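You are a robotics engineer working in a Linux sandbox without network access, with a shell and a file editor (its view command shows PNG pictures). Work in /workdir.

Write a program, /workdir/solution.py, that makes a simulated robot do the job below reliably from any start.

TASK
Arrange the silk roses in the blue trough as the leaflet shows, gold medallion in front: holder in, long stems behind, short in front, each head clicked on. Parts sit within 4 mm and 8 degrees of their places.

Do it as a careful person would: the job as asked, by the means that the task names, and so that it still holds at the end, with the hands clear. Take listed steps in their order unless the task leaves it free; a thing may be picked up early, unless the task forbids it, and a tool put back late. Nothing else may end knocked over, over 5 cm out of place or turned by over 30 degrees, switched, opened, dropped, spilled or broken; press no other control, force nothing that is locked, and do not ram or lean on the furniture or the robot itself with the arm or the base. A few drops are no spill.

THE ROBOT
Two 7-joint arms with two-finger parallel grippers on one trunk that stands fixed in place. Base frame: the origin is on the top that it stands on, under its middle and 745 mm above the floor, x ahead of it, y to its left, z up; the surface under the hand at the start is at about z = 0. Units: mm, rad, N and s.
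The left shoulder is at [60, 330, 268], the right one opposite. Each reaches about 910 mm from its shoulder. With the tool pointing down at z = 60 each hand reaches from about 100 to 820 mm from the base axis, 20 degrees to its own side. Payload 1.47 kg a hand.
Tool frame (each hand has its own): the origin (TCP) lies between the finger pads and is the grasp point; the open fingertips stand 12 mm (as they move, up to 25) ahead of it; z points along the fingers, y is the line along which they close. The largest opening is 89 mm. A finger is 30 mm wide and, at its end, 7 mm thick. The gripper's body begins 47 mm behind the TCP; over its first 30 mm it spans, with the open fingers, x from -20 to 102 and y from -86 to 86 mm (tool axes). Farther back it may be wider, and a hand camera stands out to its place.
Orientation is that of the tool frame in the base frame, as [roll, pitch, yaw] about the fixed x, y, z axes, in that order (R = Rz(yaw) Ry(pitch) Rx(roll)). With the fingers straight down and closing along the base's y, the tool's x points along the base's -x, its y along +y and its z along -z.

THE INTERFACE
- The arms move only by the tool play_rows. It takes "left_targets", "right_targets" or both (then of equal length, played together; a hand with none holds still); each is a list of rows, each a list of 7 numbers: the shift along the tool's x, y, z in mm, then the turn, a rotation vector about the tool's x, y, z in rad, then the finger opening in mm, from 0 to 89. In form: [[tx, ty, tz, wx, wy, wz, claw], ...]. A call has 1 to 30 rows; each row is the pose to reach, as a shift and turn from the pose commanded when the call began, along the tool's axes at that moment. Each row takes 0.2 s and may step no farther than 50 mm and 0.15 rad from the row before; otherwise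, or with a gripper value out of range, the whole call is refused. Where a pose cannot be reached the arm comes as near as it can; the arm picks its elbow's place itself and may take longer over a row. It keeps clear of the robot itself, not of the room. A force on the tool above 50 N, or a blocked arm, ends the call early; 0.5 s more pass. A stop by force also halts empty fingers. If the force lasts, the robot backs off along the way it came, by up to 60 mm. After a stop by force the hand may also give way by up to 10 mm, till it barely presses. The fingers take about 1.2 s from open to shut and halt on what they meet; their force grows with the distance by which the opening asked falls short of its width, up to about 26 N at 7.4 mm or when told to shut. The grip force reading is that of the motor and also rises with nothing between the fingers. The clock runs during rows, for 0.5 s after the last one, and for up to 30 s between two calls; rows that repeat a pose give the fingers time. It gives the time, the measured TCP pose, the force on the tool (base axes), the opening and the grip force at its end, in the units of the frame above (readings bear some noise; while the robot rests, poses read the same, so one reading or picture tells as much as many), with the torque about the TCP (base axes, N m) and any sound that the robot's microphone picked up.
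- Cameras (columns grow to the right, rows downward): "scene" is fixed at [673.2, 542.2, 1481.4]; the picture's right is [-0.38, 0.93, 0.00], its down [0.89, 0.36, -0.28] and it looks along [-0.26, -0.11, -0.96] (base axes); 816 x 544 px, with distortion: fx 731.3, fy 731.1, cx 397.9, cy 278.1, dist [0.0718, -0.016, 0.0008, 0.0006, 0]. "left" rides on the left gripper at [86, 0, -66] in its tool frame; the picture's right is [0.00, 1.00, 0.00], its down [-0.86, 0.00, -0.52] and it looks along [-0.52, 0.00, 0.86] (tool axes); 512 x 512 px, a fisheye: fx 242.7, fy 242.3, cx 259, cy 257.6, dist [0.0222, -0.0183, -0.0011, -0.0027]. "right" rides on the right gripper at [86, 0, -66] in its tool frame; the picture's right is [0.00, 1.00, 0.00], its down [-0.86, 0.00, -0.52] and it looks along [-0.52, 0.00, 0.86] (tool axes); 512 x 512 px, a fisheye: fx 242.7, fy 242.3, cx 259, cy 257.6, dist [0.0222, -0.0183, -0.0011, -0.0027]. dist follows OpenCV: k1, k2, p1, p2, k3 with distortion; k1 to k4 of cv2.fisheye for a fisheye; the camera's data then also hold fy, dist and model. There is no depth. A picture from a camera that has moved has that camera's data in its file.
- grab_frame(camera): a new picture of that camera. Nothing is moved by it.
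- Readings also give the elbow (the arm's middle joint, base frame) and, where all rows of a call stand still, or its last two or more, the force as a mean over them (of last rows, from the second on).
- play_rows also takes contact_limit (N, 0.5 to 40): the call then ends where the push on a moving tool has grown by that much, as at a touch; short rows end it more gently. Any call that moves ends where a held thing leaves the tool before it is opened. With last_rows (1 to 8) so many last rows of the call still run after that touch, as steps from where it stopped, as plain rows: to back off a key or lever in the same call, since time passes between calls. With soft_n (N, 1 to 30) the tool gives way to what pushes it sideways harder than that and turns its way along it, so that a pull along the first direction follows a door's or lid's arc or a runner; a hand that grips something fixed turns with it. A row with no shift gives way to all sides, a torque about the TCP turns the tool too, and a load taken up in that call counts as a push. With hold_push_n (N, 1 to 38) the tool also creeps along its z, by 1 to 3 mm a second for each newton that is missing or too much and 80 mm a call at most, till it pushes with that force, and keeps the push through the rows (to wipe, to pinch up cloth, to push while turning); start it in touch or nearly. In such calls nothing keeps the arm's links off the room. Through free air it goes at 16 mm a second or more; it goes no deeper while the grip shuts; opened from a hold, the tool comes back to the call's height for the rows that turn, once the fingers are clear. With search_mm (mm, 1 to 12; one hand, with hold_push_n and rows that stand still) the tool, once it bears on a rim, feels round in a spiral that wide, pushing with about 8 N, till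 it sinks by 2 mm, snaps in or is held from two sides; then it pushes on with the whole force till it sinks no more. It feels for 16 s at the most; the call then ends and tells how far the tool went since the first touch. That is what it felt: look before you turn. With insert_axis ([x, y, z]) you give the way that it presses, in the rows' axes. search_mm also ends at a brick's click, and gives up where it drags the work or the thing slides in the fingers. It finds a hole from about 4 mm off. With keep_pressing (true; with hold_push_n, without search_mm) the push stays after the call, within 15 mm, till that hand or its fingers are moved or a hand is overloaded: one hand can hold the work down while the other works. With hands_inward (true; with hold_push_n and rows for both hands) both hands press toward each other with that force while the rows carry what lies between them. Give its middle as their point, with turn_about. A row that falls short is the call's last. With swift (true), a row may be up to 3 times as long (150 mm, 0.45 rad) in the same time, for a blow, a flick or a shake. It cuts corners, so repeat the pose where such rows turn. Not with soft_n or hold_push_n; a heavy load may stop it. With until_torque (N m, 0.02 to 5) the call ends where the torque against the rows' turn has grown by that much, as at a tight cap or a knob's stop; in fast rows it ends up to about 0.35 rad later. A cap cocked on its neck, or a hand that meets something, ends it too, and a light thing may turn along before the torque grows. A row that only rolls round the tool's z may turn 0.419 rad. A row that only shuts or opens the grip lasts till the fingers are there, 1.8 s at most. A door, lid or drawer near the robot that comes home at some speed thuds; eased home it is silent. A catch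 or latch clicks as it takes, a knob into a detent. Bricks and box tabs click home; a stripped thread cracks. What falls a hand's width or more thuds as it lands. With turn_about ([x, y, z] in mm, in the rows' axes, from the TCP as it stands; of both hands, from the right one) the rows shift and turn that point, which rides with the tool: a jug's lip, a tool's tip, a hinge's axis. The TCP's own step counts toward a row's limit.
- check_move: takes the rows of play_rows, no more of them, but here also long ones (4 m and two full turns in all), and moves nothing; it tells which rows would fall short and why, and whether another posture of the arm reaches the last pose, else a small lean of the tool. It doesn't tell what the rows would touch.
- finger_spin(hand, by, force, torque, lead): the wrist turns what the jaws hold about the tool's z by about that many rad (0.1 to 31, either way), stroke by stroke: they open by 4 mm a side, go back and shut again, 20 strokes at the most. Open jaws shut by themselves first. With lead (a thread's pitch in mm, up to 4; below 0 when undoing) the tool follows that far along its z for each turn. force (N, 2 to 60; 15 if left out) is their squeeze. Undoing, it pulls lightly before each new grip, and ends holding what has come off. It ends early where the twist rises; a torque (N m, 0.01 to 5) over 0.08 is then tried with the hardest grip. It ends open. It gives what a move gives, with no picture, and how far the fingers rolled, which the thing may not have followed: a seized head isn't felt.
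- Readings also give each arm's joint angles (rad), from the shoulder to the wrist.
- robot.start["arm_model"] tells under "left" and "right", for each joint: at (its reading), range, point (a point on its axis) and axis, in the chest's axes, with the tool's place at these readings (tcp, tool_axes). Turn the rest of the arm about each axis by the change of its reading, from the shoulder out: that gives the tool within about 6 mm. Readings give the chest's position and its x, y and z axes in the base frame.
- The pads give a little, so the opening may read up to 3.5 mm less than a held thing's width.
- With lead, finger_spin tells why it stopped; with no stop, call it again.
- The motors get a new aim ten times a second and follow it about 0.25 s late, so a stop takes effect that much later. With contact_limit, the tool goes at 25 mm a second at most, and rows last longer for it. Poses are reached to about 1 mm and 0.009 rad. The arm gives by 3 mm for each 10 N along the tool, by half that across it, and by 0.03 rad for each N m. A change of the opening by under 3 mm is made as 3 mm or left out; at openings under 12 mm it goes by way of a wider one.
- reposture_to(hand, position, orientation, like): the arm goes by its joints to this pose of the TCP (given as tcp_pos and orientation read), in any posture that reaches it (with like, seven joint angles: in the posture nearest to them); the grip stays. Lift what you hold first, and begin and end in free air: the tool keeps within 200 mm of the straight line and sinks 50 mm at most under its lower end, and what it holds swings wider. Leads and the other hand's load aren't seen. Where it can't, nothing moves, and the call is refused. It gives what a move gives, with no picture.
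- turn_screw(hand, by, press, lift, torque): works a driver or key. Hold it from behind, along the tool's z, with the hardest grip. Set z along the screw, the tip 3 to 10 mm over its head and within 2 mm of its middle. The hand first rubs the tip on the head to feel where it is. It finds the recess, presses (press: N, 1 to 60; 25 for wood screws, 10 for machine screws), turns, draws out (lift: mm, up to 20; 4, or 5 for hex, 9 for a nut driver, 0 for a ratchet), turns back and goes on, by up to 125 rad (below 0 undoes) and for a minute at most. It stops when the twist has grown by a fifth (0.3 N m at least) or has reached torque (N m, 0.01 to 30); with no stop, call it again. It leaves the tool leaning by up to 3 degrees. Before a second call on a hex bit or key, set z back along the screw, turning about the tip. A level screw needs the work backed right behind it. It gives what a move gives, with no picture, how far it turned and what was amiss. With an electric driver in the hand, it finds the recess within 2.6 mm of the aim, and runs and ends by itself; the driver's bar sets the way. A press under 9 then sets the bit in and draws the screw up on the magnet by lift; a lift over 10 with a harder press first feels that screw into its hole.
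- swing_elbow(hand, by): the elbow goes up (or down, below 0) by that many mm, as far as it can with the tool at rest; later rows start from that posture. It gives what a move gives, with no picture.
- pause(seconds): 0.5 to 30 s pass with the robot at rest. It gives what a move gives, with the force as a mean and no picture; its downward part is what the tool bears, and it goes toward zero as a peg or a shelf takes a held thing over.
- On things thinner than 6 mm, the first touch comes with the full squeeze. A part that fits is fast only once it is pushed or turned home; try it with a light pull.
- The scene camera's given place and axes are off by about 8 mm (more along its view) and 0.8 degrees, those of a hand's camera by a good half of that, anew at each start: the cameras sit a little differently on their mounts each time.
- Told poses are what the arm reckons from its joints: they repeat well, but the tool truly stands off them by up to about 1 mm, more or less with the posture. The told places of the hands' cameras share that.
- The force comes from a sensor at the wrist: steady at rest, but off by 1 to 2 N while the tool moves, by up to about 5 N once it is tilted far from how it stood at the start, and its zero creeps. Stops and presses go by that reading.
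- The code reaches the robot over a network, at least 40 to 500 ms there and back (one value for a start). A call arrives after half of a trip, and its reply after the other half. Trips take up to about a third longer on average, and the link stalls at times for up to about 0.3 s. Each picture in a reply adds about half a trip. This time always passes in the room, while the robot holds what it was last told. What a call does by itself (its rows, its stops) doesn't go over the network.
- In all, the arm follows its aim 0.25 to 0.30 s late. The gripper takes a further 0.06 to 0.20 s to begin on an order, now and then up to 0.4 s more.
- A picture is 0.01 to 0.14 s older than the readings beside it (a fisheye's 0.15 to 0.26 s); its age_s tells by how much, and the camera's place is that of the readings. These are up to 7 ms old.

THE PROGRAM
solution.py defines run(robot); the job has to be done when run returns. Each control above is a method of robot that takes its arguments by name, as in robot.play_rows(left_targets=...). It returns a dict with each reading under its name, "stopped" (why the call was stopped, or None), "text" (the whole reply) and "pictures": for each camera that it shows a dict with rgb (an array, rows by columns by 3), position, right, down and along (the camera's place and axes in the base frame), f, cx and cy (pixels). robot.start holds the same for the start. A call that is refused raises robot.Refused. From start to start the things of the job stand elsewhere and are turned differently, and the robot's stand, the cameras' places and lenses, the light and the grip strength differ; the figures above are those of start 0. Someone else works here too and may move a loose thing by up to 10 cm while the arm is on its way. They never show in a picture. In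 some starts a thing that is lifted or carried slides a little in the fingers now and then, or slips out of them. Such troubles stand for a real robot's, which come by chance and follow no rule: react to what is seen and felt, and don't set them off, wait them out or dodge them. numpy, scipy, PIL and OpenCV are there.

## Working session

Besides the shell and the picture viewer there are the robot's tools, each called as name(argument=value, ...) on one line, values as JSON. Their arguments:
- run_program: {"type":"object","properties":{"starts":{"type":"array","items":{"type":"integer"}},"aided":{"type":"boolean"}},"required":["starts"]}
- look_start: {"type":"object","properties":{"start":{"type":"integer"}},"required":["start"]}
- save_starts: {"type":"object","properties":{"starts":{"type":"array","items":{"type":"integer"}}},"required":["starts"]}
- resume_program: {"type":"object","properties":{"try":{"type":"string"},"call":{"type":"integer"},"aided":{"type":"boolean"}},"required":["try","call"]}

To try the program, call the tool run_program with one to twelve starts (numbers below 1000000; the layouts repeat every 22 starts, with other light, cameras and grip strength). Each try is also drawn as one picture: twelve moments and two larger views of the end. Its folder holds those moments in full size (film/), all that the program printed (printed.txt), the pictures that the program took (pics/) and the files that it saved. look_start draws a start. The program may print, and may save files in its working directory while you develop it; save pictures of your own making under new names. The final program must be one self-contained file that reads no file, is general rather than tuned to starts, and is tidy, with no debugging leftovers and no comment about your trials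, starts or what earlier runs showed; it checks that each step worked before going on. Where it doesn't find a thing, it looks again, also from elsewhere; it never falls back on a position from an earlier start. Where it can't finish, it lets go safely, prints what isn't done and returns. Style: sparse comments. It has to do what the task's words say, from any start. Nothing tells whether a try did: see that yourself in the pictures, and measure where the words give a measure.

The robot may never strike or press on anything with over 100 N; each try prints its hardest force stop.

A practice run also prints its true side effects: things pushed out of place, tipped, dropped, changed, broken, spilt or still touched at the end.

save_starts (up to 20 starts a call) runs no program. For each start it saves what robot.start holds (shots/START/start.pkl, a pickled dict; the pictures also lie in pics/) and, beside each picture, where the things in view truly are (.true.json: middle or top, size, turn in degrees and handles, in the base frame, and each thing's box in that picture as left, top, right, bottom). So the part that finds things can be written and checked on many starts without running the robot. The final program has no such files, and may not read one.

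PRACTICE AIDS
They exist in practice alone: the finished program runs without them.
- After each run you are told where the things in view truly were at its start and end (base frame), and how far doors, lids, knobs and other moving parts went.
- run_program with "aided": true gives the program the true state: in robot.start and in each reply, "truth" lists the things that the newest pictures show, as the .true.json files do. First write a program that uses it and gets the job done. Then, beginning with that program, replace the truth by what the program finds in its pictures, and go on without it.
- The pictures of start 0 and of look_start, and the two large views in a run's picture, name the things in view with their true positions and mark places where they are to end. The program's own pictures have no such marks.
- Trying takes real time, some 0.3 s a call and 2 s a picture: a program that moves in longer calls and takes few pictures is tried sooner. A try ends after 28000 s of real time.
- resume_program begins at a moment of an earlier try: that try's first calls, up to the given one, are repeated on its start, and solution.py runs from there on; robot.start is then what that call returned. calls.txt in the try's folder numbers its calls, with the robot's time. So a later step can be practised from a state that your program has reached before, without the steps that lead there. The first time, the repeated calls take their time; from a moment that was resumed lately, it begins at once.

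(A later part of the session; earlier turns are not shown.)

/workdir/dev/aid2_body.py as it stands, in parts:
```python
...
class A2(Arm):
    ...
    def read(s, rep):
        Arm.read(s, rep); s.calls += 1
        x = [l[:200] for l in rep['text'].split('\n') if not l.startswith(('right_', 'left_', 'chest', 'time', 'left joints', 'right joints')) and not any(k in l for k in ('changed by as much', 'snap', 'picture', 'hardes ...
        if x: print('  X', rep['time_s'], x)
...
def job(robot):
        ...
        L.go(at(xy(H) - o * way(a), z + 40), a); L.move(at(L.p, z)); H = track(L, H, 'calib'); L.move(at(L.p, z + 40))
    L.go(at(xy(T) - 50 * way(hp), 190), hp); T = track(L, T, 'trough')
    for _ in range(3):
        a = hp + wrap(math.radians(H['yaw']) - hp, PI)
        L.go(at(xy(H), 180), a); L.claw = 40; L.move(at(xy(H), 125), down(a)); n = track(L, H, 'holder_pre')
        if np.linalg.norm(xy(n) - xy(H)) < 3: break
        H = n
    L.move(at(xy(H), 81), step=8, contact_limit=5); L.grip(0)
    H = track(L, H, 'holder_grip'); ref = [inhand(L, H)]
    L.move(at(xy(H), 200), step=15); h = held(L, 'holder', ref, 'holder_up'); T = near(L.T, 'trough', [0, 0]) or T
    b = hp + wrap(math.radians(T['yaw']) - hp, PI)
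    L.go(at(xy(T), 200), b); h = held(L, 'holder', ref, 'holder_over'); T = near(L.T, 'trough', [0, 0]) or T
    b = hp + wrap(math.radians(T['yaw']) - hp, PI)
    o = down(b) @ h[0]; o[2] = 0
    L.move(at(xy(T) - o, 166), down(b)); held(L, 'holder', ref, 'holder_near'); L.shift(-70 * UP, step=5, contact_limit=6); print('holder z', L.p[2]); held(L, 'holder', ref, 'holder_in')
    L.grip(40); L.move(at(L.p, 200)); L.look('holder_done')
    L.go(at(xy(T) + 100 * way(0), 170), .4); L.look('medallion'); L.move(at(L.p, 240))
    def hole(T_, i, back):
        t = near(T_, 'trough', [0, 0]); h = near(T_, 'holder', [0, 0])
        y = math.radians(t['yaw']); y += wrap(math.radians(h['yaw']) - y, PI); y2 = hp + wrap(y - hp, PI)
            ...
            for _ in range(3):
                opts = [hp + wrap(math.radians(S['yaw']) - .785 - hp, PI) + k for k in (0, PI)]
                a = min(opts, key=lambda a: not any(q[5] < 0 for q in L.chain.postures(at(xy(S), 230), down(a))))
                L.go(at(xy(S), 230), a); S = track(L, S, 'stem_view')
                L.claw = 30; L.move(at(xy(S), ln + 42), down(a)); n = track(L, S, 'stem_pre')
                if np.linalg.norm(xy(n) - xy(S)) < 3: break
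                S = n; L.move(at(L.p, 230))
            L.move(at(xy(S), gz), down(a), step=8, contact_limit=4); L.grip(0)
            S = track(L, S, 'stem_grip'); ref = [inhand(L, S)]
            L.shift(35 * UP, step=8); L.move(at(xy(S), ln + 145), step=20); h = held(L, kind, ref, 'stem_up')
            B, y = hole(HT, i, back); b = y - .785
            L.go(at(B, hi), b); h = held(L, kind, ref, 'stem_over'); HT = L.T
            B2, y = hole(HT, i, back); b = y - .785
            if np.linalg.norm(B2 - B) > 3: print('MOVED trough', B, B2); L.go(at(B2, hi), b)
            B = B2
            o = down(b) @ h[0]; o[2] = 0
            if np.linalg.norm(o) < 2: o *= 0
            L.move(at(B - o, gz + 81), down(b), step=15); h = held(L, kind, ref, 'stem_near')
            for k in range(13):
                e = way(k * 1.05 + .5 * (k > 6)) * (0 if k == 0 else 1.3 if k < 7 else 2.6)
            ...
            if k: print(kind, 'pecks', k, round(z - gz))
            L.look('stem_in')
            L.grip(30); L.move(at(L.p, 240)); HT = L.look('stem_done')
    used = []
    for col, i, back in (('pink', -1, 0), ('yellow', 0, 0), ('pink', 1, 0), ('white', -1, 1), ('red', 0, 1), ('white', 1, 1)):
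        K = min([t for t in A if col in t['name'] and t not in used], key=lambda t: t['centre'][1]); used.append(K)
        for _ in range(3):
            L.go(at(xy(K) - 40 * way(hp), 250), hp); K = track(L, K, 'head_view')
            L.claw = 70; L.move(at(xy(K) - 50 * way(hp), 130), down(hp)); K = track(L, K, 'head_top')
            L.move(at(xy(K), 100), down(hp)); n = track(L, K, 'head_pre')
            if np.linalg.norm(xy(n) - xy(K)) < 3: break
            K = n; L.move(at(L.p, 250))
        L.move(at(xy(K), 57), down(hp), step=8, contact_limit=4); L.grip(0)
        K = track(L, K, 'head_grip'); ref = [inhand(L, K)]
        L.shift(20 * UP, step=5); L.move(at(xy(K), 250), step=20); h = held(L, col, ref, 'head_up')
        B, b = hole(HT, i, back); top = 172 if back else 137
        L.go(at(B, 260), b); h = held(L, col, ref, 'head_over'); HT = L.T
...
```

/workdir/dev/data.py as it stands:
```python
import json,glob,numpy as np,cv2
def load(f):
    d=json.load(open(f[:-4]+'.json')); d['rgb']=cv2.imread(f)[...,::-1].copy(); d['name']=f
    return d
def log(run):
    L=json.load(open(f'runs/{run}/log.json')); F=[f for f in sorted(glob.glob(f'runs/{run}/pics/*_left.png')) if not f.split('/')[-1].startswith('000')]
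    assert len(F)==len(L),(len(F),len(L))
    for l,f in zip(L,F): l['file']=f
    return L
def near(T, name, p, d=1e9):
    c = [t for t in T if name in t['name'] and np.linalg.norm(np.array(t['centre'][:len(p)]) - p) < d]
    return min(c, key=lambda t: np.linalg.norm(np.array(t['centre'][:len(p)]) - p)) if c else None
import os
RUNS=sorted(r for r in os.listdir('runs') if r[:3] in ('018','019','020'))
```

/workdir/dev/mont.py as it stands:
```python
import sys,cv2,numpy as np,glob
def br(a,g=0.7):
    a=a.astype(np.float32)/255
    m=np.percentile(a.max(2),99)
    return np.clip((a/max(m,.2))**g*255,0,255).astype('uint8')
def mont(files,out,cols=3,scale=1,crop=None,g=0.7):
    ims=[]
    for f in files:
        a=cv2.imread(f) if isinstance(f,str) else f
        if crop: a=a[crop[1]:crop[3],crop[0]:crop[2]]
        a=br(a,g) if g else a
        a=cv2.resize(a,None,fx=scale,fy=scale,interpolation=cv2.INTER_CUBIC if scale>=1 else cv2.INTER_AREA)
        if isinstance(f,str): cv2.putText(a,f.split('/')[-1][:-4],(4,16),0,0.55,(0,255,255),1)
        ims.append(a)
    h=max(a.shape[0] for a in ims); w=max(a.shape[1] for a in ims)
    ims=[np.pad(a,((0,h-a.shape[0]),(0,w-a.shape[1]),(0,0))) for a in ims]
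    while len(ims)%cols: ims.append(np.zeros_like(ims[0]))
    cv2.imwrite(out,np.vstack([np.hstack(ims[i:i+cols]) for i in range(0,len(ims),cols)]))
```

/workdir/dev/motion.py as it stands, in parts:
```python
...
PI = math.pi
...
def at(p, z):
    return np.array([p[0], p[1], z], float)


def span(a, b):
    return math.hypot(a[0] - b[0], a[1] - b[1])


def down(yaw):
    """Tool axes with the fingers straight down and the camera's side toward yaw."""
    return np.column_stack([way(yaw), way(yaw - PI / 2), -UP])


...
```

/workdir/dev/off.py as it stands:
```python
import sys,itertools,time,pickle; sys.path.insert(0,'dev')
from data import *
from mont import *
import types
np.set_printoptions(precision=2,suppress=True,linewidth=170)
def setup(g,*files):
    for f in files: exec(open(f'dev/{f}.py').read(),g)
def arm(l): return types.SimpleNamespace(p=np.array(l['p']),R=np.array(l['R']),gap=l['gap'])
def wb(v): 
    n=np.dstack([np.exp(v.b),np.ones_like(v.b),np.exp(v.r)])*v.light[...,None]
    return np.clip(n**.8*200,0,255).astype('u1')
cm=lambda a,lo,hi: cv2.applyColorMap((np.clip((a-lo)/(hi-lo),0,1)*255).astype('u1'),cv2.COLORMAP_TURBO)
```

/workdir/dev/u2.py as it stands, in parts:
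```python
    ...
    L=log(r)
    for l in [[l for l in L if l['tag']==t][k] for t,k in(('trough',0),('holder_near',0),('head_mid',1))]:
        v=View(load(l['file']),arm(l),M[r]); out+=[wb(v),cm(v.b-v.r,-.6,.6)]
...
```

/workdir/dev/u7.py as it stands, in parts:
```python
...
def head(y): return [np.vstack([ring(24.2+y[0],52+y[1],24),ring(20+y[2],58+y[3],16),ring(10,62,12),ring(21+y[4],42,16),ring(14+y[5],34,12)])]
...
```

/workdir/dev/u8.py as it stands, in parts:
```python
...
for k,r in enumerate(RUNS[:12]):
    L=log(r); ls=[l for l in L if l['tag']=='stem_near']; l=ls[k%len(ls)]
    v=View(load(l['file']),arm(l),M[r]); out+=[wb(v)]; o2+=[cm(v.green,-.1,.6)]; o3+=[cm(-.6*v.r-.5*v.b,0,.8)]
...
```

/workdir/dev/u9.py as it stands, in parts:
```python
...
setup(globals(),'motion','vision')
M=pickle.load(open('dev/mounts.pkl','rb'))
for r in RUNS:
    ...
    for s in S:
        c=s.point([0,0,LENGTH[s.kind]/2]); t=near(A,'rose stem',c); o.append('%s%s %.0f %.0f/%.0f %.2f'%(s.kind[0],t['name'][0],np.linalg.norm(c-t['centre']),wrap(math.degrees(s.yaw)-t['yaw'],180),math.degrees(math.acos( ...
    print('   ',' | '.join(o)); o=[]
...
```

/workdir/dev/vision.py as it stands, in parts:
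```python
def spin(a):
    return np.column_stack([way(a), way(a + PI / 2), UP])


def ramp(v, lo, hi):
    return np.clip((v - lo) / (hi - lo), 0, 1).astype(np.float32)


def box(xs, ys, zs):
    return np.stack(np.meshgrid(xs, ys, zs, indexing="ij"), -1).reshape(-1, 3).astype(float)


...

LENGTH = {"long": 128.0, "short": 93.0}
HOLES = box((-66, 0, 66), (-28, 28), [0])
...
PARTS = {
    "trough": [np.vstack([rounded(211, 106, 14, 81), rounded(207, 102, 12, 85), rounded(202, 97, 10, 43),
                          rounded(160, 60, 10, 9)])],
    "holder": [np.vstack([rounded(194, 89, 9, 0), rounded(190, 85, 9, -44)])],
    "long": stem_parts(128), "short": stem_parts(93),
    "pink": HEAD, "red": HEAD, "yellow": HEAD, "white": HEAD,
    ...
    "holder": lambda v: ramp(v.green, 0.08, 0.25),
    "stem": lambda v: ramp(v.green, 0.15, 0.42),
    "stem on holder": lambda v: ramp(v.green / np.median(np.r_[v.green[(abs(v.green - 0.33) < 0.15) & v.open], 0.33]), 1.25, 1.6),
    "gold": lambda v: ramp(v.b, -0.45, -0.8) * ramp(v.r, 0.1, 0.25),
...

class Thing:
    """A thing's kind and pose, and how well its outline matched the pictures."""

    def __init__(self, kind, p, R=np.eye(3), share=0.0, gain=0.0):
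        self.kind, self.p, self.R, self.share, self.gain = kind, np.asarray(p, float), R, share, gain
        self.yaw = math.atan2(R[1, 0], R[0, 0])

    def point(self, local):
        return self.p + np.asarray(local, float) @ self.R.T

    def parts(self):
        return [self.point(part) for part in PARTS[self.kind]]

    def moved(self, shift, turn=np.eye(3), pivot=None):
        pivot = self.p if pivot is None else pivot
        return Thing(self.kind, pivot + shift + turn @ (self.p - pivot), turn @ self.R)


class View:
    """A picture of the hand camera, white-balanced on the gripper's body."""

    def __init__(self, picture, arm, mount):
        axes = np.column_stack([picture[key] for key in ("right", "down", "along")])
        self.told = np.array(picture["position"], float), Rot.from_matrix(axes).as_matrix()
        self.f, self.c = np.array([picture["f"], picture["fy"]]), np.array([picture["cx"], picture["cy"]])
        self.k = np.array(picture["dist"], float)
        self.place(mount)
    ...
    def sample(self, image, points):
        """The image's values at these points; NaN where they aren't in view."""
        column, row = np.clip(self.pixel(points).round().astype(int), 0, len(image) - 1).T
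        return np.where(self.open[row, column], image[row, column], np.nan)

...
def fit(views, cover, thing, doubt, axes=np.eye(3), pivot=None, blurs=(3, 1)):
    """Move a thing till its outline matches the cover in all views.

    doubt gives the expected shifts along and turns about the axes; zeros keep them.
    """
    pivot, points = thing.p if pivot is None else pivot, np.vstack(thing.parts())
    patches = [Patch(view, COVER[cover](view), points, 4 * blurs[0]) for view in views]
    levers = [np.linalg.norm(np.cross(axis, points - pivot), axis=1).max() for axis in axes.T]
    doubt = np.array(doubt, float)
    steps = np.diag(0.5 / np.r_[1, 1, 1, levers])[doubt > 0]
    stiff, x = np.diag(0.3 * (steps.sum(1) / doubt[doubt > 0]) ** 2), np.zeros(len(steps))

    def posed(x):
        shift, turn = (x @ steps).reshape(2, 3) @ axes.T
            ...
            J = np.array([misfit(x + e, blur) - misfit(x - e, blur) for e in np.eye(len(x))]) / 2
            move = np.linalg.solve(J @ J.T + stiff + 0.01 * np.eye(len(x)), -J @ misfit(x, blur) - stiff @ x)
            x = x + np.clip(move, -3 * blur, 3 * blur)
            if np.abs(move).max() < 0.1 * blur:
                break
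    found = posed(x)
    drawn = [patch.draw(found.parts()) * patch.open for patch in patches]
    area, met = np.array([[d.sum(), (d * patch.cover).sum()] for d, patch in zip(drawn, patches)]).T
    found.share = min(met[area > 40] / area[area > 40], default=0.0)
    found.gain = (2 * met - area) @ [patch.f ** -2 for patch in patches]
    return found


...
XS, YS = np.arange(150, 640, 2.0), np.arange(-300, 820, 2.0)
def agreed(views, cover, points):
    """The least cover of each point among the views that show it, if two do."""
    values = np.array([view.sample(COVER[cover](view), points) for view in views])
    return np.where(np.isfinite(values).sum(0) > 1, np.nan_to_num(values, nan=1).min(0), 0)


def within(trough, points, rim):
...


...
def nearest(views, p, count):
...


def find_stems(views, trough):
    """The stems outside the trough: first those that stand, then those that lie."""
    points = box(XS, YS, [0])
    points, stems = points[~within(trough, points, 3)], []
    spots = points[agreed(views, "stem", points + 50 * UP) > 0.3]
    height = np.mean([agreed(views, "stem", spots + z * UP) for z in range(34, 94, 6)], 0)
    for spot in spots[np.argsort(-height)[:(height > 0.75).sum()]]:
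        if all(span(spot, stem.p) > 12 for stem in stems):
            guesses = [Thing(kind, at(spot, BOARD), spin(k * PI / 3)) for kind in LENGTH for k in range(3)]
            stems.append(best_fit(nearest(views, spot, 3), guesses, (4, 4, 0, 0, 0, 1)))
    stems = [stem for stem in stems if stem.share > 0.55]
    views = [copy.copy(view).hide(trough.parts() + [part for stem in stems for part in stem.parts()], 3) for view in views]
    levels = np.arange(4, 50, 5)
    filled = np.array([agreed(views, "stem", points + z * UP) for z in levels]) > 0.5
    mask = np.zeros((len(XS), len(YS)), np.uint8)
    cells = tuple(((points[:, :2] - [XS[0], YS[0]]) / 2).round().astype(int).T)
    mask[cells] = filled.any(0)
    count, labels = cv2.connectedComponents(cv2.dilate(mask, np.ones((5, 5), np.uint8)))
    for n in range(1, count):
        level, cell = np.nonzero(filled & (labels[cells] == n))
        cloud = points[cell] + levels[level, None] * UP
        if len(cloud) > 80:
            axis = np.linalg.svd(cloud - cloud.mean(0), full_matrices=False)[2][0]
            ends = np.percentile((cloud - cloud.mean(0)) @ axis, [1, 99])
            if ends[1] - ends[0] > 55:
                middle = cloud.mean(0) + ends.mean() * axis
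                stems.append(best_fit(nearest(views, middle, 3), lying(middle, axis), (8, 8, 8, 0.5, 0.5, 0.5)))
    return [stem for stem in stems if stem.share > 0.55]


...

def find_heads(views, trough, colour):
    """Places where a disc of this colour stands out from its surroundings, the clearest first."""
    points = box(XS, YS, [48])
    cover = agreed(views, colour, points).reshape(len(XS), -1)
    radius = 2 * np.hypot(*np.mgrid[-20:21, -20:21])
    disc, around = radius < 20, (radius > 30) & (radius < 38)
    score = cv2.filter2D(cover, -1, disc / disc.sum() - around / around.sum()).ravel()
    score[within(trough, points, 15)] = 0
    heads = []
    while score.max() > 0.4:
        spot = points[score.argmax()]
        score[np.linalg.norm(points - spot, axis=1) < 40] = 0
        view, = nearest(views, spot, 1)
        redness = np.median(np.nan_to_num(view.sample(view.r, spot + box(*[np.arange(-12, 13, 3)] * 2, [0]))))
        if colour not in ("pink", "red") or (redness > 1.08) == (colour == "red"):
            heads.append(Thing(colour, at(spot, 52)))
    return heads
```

```bash
cd /workdir && python - <<'EOF'
s=open('dev/vision.py').read()
s=s.replace('''    found.share = min(met[area > 40] / area[area > 40], default=0.0)
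''','''    found.share = met.sum() / max(area.sum(), 60)
    found.spill = sum((patch.cover * patch.open).sum() for patch in patches) / max(met.sum(), 1) - 1
''')
s=s.replace('"stem": lambda v: ramp(v.green, 0.15, 0.42)','"stem": lambda v: ramp(v.green, 0.08, 0.35)')
a=s.index('class Thing'); b=s.index('class View')
s=s[:a]+'''class Thing:
    """A thing's kind and pose; sunk is how much of its lower end is out of sight."""

    def __init__(self, kind, p, R=np.eye(3), sunk=-np.inf):
        self.kind, self.p, self.R, self.sunk = kind, np.asarray(p, float), R, sunk
        self.yaw, self.lean = math.atan2(R[1, 0], R[0, 0]), math.acos(np.clip(R[2, 2], -1, 1))

    def point(self, local):
        return self.p + np.asarray(local, float) @ self.R.T

    def parts(self):
        return [self.point(np.maximum(part, [-np.inf, -np.inf, self.sunk])) for part in PARTS[self.kind]]

    def moved(self, shift, turn=np.eye(3), pivot=np.zeros(3)):
        return Thing(self.kind, pivot + shift + turn @ (self.p - pivot), turn @ self.R, self.sunk)

    def on(self, frame):
        """From the axes of frame to those of the base."""
        return self.moved(frame.p, frame.R)

    def seen_from(self, frame):
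        return self.moved(-frame.p @ frame.R, frame.R.T)


'''+s[b:]
s=s.replace('''    """Move a thing till its outline matches the cover in all views.

    doubt gives the expected shifts along and turns about the axes; zeros keep them.
    """''','''    """Move a thing till its outline matches the cover in all views.

    doubt gives the expected shifts along and turns about the axes; zeros keep them. The result tells the
    share of the outline that is covered, the cover that spills over it, and a gain to rank rival fits by.
    """''')
s=s.replace("Thing(kind, at(spot, BOARD), spin(k * PI / 3)) for","Thing(kind, at(spot, BOARD), spin(k * PI / 3), SOCKET) for")
s=s.replace("stem.share > 0.55","stem.share > 0.5")
s=s.replace('''LENGTH = {"long"''','''BOARD, SOCKET, FLOOR, TOP = 9.0, 22.0, 44.0, 80.0
LENGTH = {"long"''')
a=s.index('def find_heads')
s=s[:a]+'''def shade(view, head):
    """The colour of a head that matched as red or pink."""
    points = head.point(box(*[np.arange(-12, 13, 2)] * 2, [0]))
    red, blue = (np.nansum(view.sample(np.exp(channel) * view.light, points)) for channel in (view.r, view.b))
    return head.kind if head.kind not in ("pink", "red") else "red" if red > 2.35 * blue else "pink"


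def find_heads(views, trough, colour):
    """Places where a disc of this colour stands out from its surroundings, the clearest first."""
    points = box(XS, YS, [48])
    cover = agreed(views, colour, points).reshape(len(XS), -1)
    radius = 2 * np.hypot(*np.mgrid[-20:21, -20:21])
    disc, around = radius < 20, (radius > 30) & (radius < 38)
    score = cv2.filter2D(cover, -1, disc / disc.sum() - around / around.sum()).ravel()
    score[within(trough, points, 15)] = 0
    heads = []
    while score.max() > 0.4:
        heads.append(Thing(colour, at(points[score.argmax()], 52)))
        score[np.linalg.norm(points - heads[-1].p, axis=1) < 40] = 0
    return [head for head in heads if shade(*nearest(views, head.p, 1), head) == colour]
'''
open('dev/vision.py','w').write(s)
EOF
cat > dev/u10.py <<'EOF'
from off import *
import copy
setup(globals(),'motion','vision')
M=pickle.load(open('dev/mounts.pkl','rb'))
C={}
for r in RUNS:
    L=log(r)
    for l in L:
        if l['tag'] in('survey','head_top'):
            v=View(load(l['file']),arm(l),M[r])
            for t in l['truth']:
                k=t['name'].split()[0]
                if k in('pink','red') and span(t['centre'],v.p)<(190 if l['tag']=='survey' else 60):
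                    h=Thing(k,at(t['centre'],52)); points = h.point(box(*[np.arange(-12, 13, 2)] * 2, [0]))
                    a,b=(np.nansum(v.sample(np.exp(c)*v.light,points)) for c in (v.r,v.b)); C.setdefault((l['tag'],k),[]).append(a/b)
for k in C: print(k,len(C[k]),np.percentile(C[k],[0,10,50,90,100]))
print('holder in hand')
for r in RUNS:
    L=log(r); o=[]
    for l in L:
        if l['tag'] in('holder_grip','holder_up','holder_over','holder_near'):
            a=arm(l); v=View(load(l['file']),a,M[r]); h=Thing('holder',[0,0,28],down(0)).on(a)
            f=fit([v],'holder',h,(3,1,5,.02,.05,.05),a.R,a.p).seen_from(a); o.append(np.r_[f.p,Rot.from_matrix(down(0).T@f.R).as_rotvec()*57])
    print(r,np.mean(o,0),np.std(o,0))
print('stem in hand')
for r in RUNS[::2]:
    L=log(r); o=[]
    for l in L:
        if l['tag']=='stem_grip': t=near(l['truth'],'rose stem',l['p'][:2]); a=arm(l); g=Thing(t['name'].split()[0],at(a.p,9),spin(math.radians(t['yaw']))).seen_from(a); o=[]
        if l['tag'] in('stem_up','stem_over','stem_near'):
            a=arm(l); v=View(load(l['file']),a,M[r])
            F=fit([v],'stem on holder',g.on(a),(1.5,.7,5,.01,.04,.3),a.R,a.p+15*a.R[:,2]); f=F.seen_from(a); o.append(np.r_[f.p-g.p,Rot.from_matrix(f.R@g.R.T).as_rotvec()*57,F.share])
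            if l['tag']=='stem_near' and np.random.RandomState(int(l['t'])).rand()<.4: print(r,g.kind[0],o[0],o[1][:3],o[2])
EOF
time python dev/u10.py
```

```text
('survey', 'pink') 43 [1.37 1.4  1.48 1.67 1.71]
('head_top', 'pink') 24 [1.42 1.44 1.48 1.52 1.53]
('head_top', 'red') 12 [2.37 2.4  2.52 2.6  2.74]
('survey', 'red') 14 [2.44 2.55 2.88 3.11 3.2 ]
holder in hand
018_start10 [ 0.54  0.44 28.58 -0.22 -0.91 -0.04] [0.3  0.35 0.25 0.37 0.06 0.05]
019_start11 [-1.17 -0.02 29.15 -0.15  0.2  -0.63] [0.04 0.2  0.16 0.44 0.15 0.08]
019_start2 [-0.92 -0.02 27.98 -0.7   0.21 -0.01] [0.2  0.35 0.26 0.66 0.1  0.07]
019_start5 [-0.5   0.9  28.94 -0.89 -0.37  0.34] [0.18 0.29 0.14 0.33 0.03 0.07]
019_start6 [-1.42  0.39 29.03 -0.11 -0.68  0.22] [0.18 0.18 0.36 0.33 0.07 0.05]
019_start7 [ 0.87  0.28 28.46 -0.35 -0.88  0.2 ] [0.18 0.19 0.12 0.18 0.09 0.13]
019_start8 [-1.11  0.38 29.3  -0.27 -0.34  0.08] [0.17 0.15 0.4  0.13 0.17 0.05]
020_start12 [-0.44 -0.19 29.22 -0.08 -0.51  0.21] [0.09 0.18 0.24 0.35 0.05 0.07]
020_start13 [-1.27 -0.21 29.01  0.35 -0.92  0.21] [0.2  0.19 0.13 0.49 0.12 0.06]
020_start14 [ 0.47  0.86 28.55 -0.53 -0.44 -0.03] [0.14 0.18 0.22 0.25 0.19 0.07]
020_start15 [-0.18  0.49 28.73 -0.09  0.13 -0.65] [0.18 0.21 0.34 0.29 0.19 0.05]
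020_start16 [-0.68  0.89 28.68  0.02  0.06 -0.14] [0.13 0.4  0.2  0.36 0.13 0.12]
020_start17 [-1.9  -0.17 29.5   0.45 -0.15 -0.31] [0.12 0.22 0.17 0.3  0.05 0.09]
020_start18 [-0.81 -0.3  29.06 -0.08 -0.21  0.32] [0.21 0.34 0.33 0.23 0.11 0.05]
020_start9 [-1.33 -0.64 28.4   0.13 -0.06 -0.12] [0.17 0.03 0.3  0.61 0.12 0.06]
stem in hand
018_start10 l [-2.26 -0.95  0.49  1.78 -3.07  3.59  0.84] [0.44 0.2  1.78] [ 0.52 -0.61  1.2   0.62 -0.06 -1.48  0.91]
019_start2 s [-5.48 -0.51  5.58  0.45 -0.8   6.56  0.83] [-1.13 -0.34  1.58] [-2.75 -0.47  8.45  1.62  0.05 -3.83  0.91]
019_start2 s [-14.21  -0.65  18.67   0.86  -0.55  12.53   0.78] [-8.32 -0.96  7.62] [-6.79 -0.11  6.38  1.47 -1.65 -5.28  0.88]
019_start6 l [-2.66 -0.82  0.28  0.94 -1.86  3.34  0.89] [-1.9   0.31  1.78] [-0.48  0.66  3.16  0.54  1.41  3.69  0.93]
019_start6 l [-3.93 -0.68  3.35  0.57 -2.08  3.02  0.86] [-1.74 -0.26  3.19] [-0.2   0.51  4.2   0.6   1.55  2.28  0.93]
019_start6 s [-3.82 -0.03  1.92  0.54 -0.7   5.03  0.88] [-2.99  0.31  3.81] [-0.46  0.32  3.22  0.87  1.96 -4.28  0.93]
020_start13 l [-11.29  -1.45  13.74   1.85  -4.35   1.23   0.84] [-2.71 -1.01  3.64] [-0.3  -0.83  3.54  0.11  1.5  -0.92  0.91]
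020_start13 s [-5.2  -0.26  6.02  0.14 -0.32  1.08  0.8 ] [-1.02 -0.13  1.12] [  1.25  -1.43  -3.74   0.15   0.63 -34.17   0.88]
020_start13 s [-5.62 -0.64  5.04  1.1  -2.94 -1.71  0.79] [-1.67 -0.59 -0.24] [ 0.16 -1.27 -3.19  0.41 -1.77 -2.23  0.88]
020_start15 l [-5.75 -0.15  6.29  0.89 -2.06  2.69  0.81] [ 1.54 -0.55 -2.09] [ 2.82 -0.79 -3.54  1.41 -0.81 -1.69  0.9 ]
020_start15 l [-15.89  -0.05  18.67   0.96  -5.08   2.99   0.84] [ 1.02 -0.78 -2.16] [ 1.67 -1.04 -2.94  1.45 -0.94  3.16  0.9 ]
020_start15 s [-12.66   0.74  17.61   0.77   2.32 -18.7    0.83] [-8.53  0.58 15.52] [-0.94  0.35  3.59  0.13 -3.68  4.77  0.85]
020_start17 l [-2.82 -0.67  4.14 -0.51 -0.99  0.77  0.8 ] [-0.83  0.49  1.52] [ 1.19  0.3   1.34 -0.22  1.46  0.13  0.91]
020_start17 l [-11.93  -1.49  15.74  -0.49  -3.89  -0.3    0.82] [-1.03  0.02  1.81] [ 1.73 -0.06  2.03 -0.21  2.12  1.19  0.92]
020_start17 l [-5.13 -1.42  8.07 -0.46 -1.11  1.51  0.77] [ 1.01 -0.52 -1.05] [1.88 0.05 0.51 0.33 1.98 3.85 0.93]
020_start17 s [-17.18  -1.97  26.08   0.63   0.24   1.66   0.73] [-5.15 -0.87  3.25] [ 0.56 -0.78  0.03  0.78  0.83 -1.15  0.9 ]
020_start9 l [-8.35 -0.74 11.67  0.32 -2.44  1.1   0.89] [-1.47 -0.53  1.89] [ 1.11 -0.43  1.05  0.17  1.77  0.71  0.92]
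020_start9 s [-5.93 -1.46  7.86  0.53 -3.19  0.68  0.83] [-1.42  0.56  3.18] [  4.5   -1.01 -13.43   1.99  -5.26 -15.2    0.87]
real	0m21.199s
user	0m19.767s
sys	0m0.988s
```

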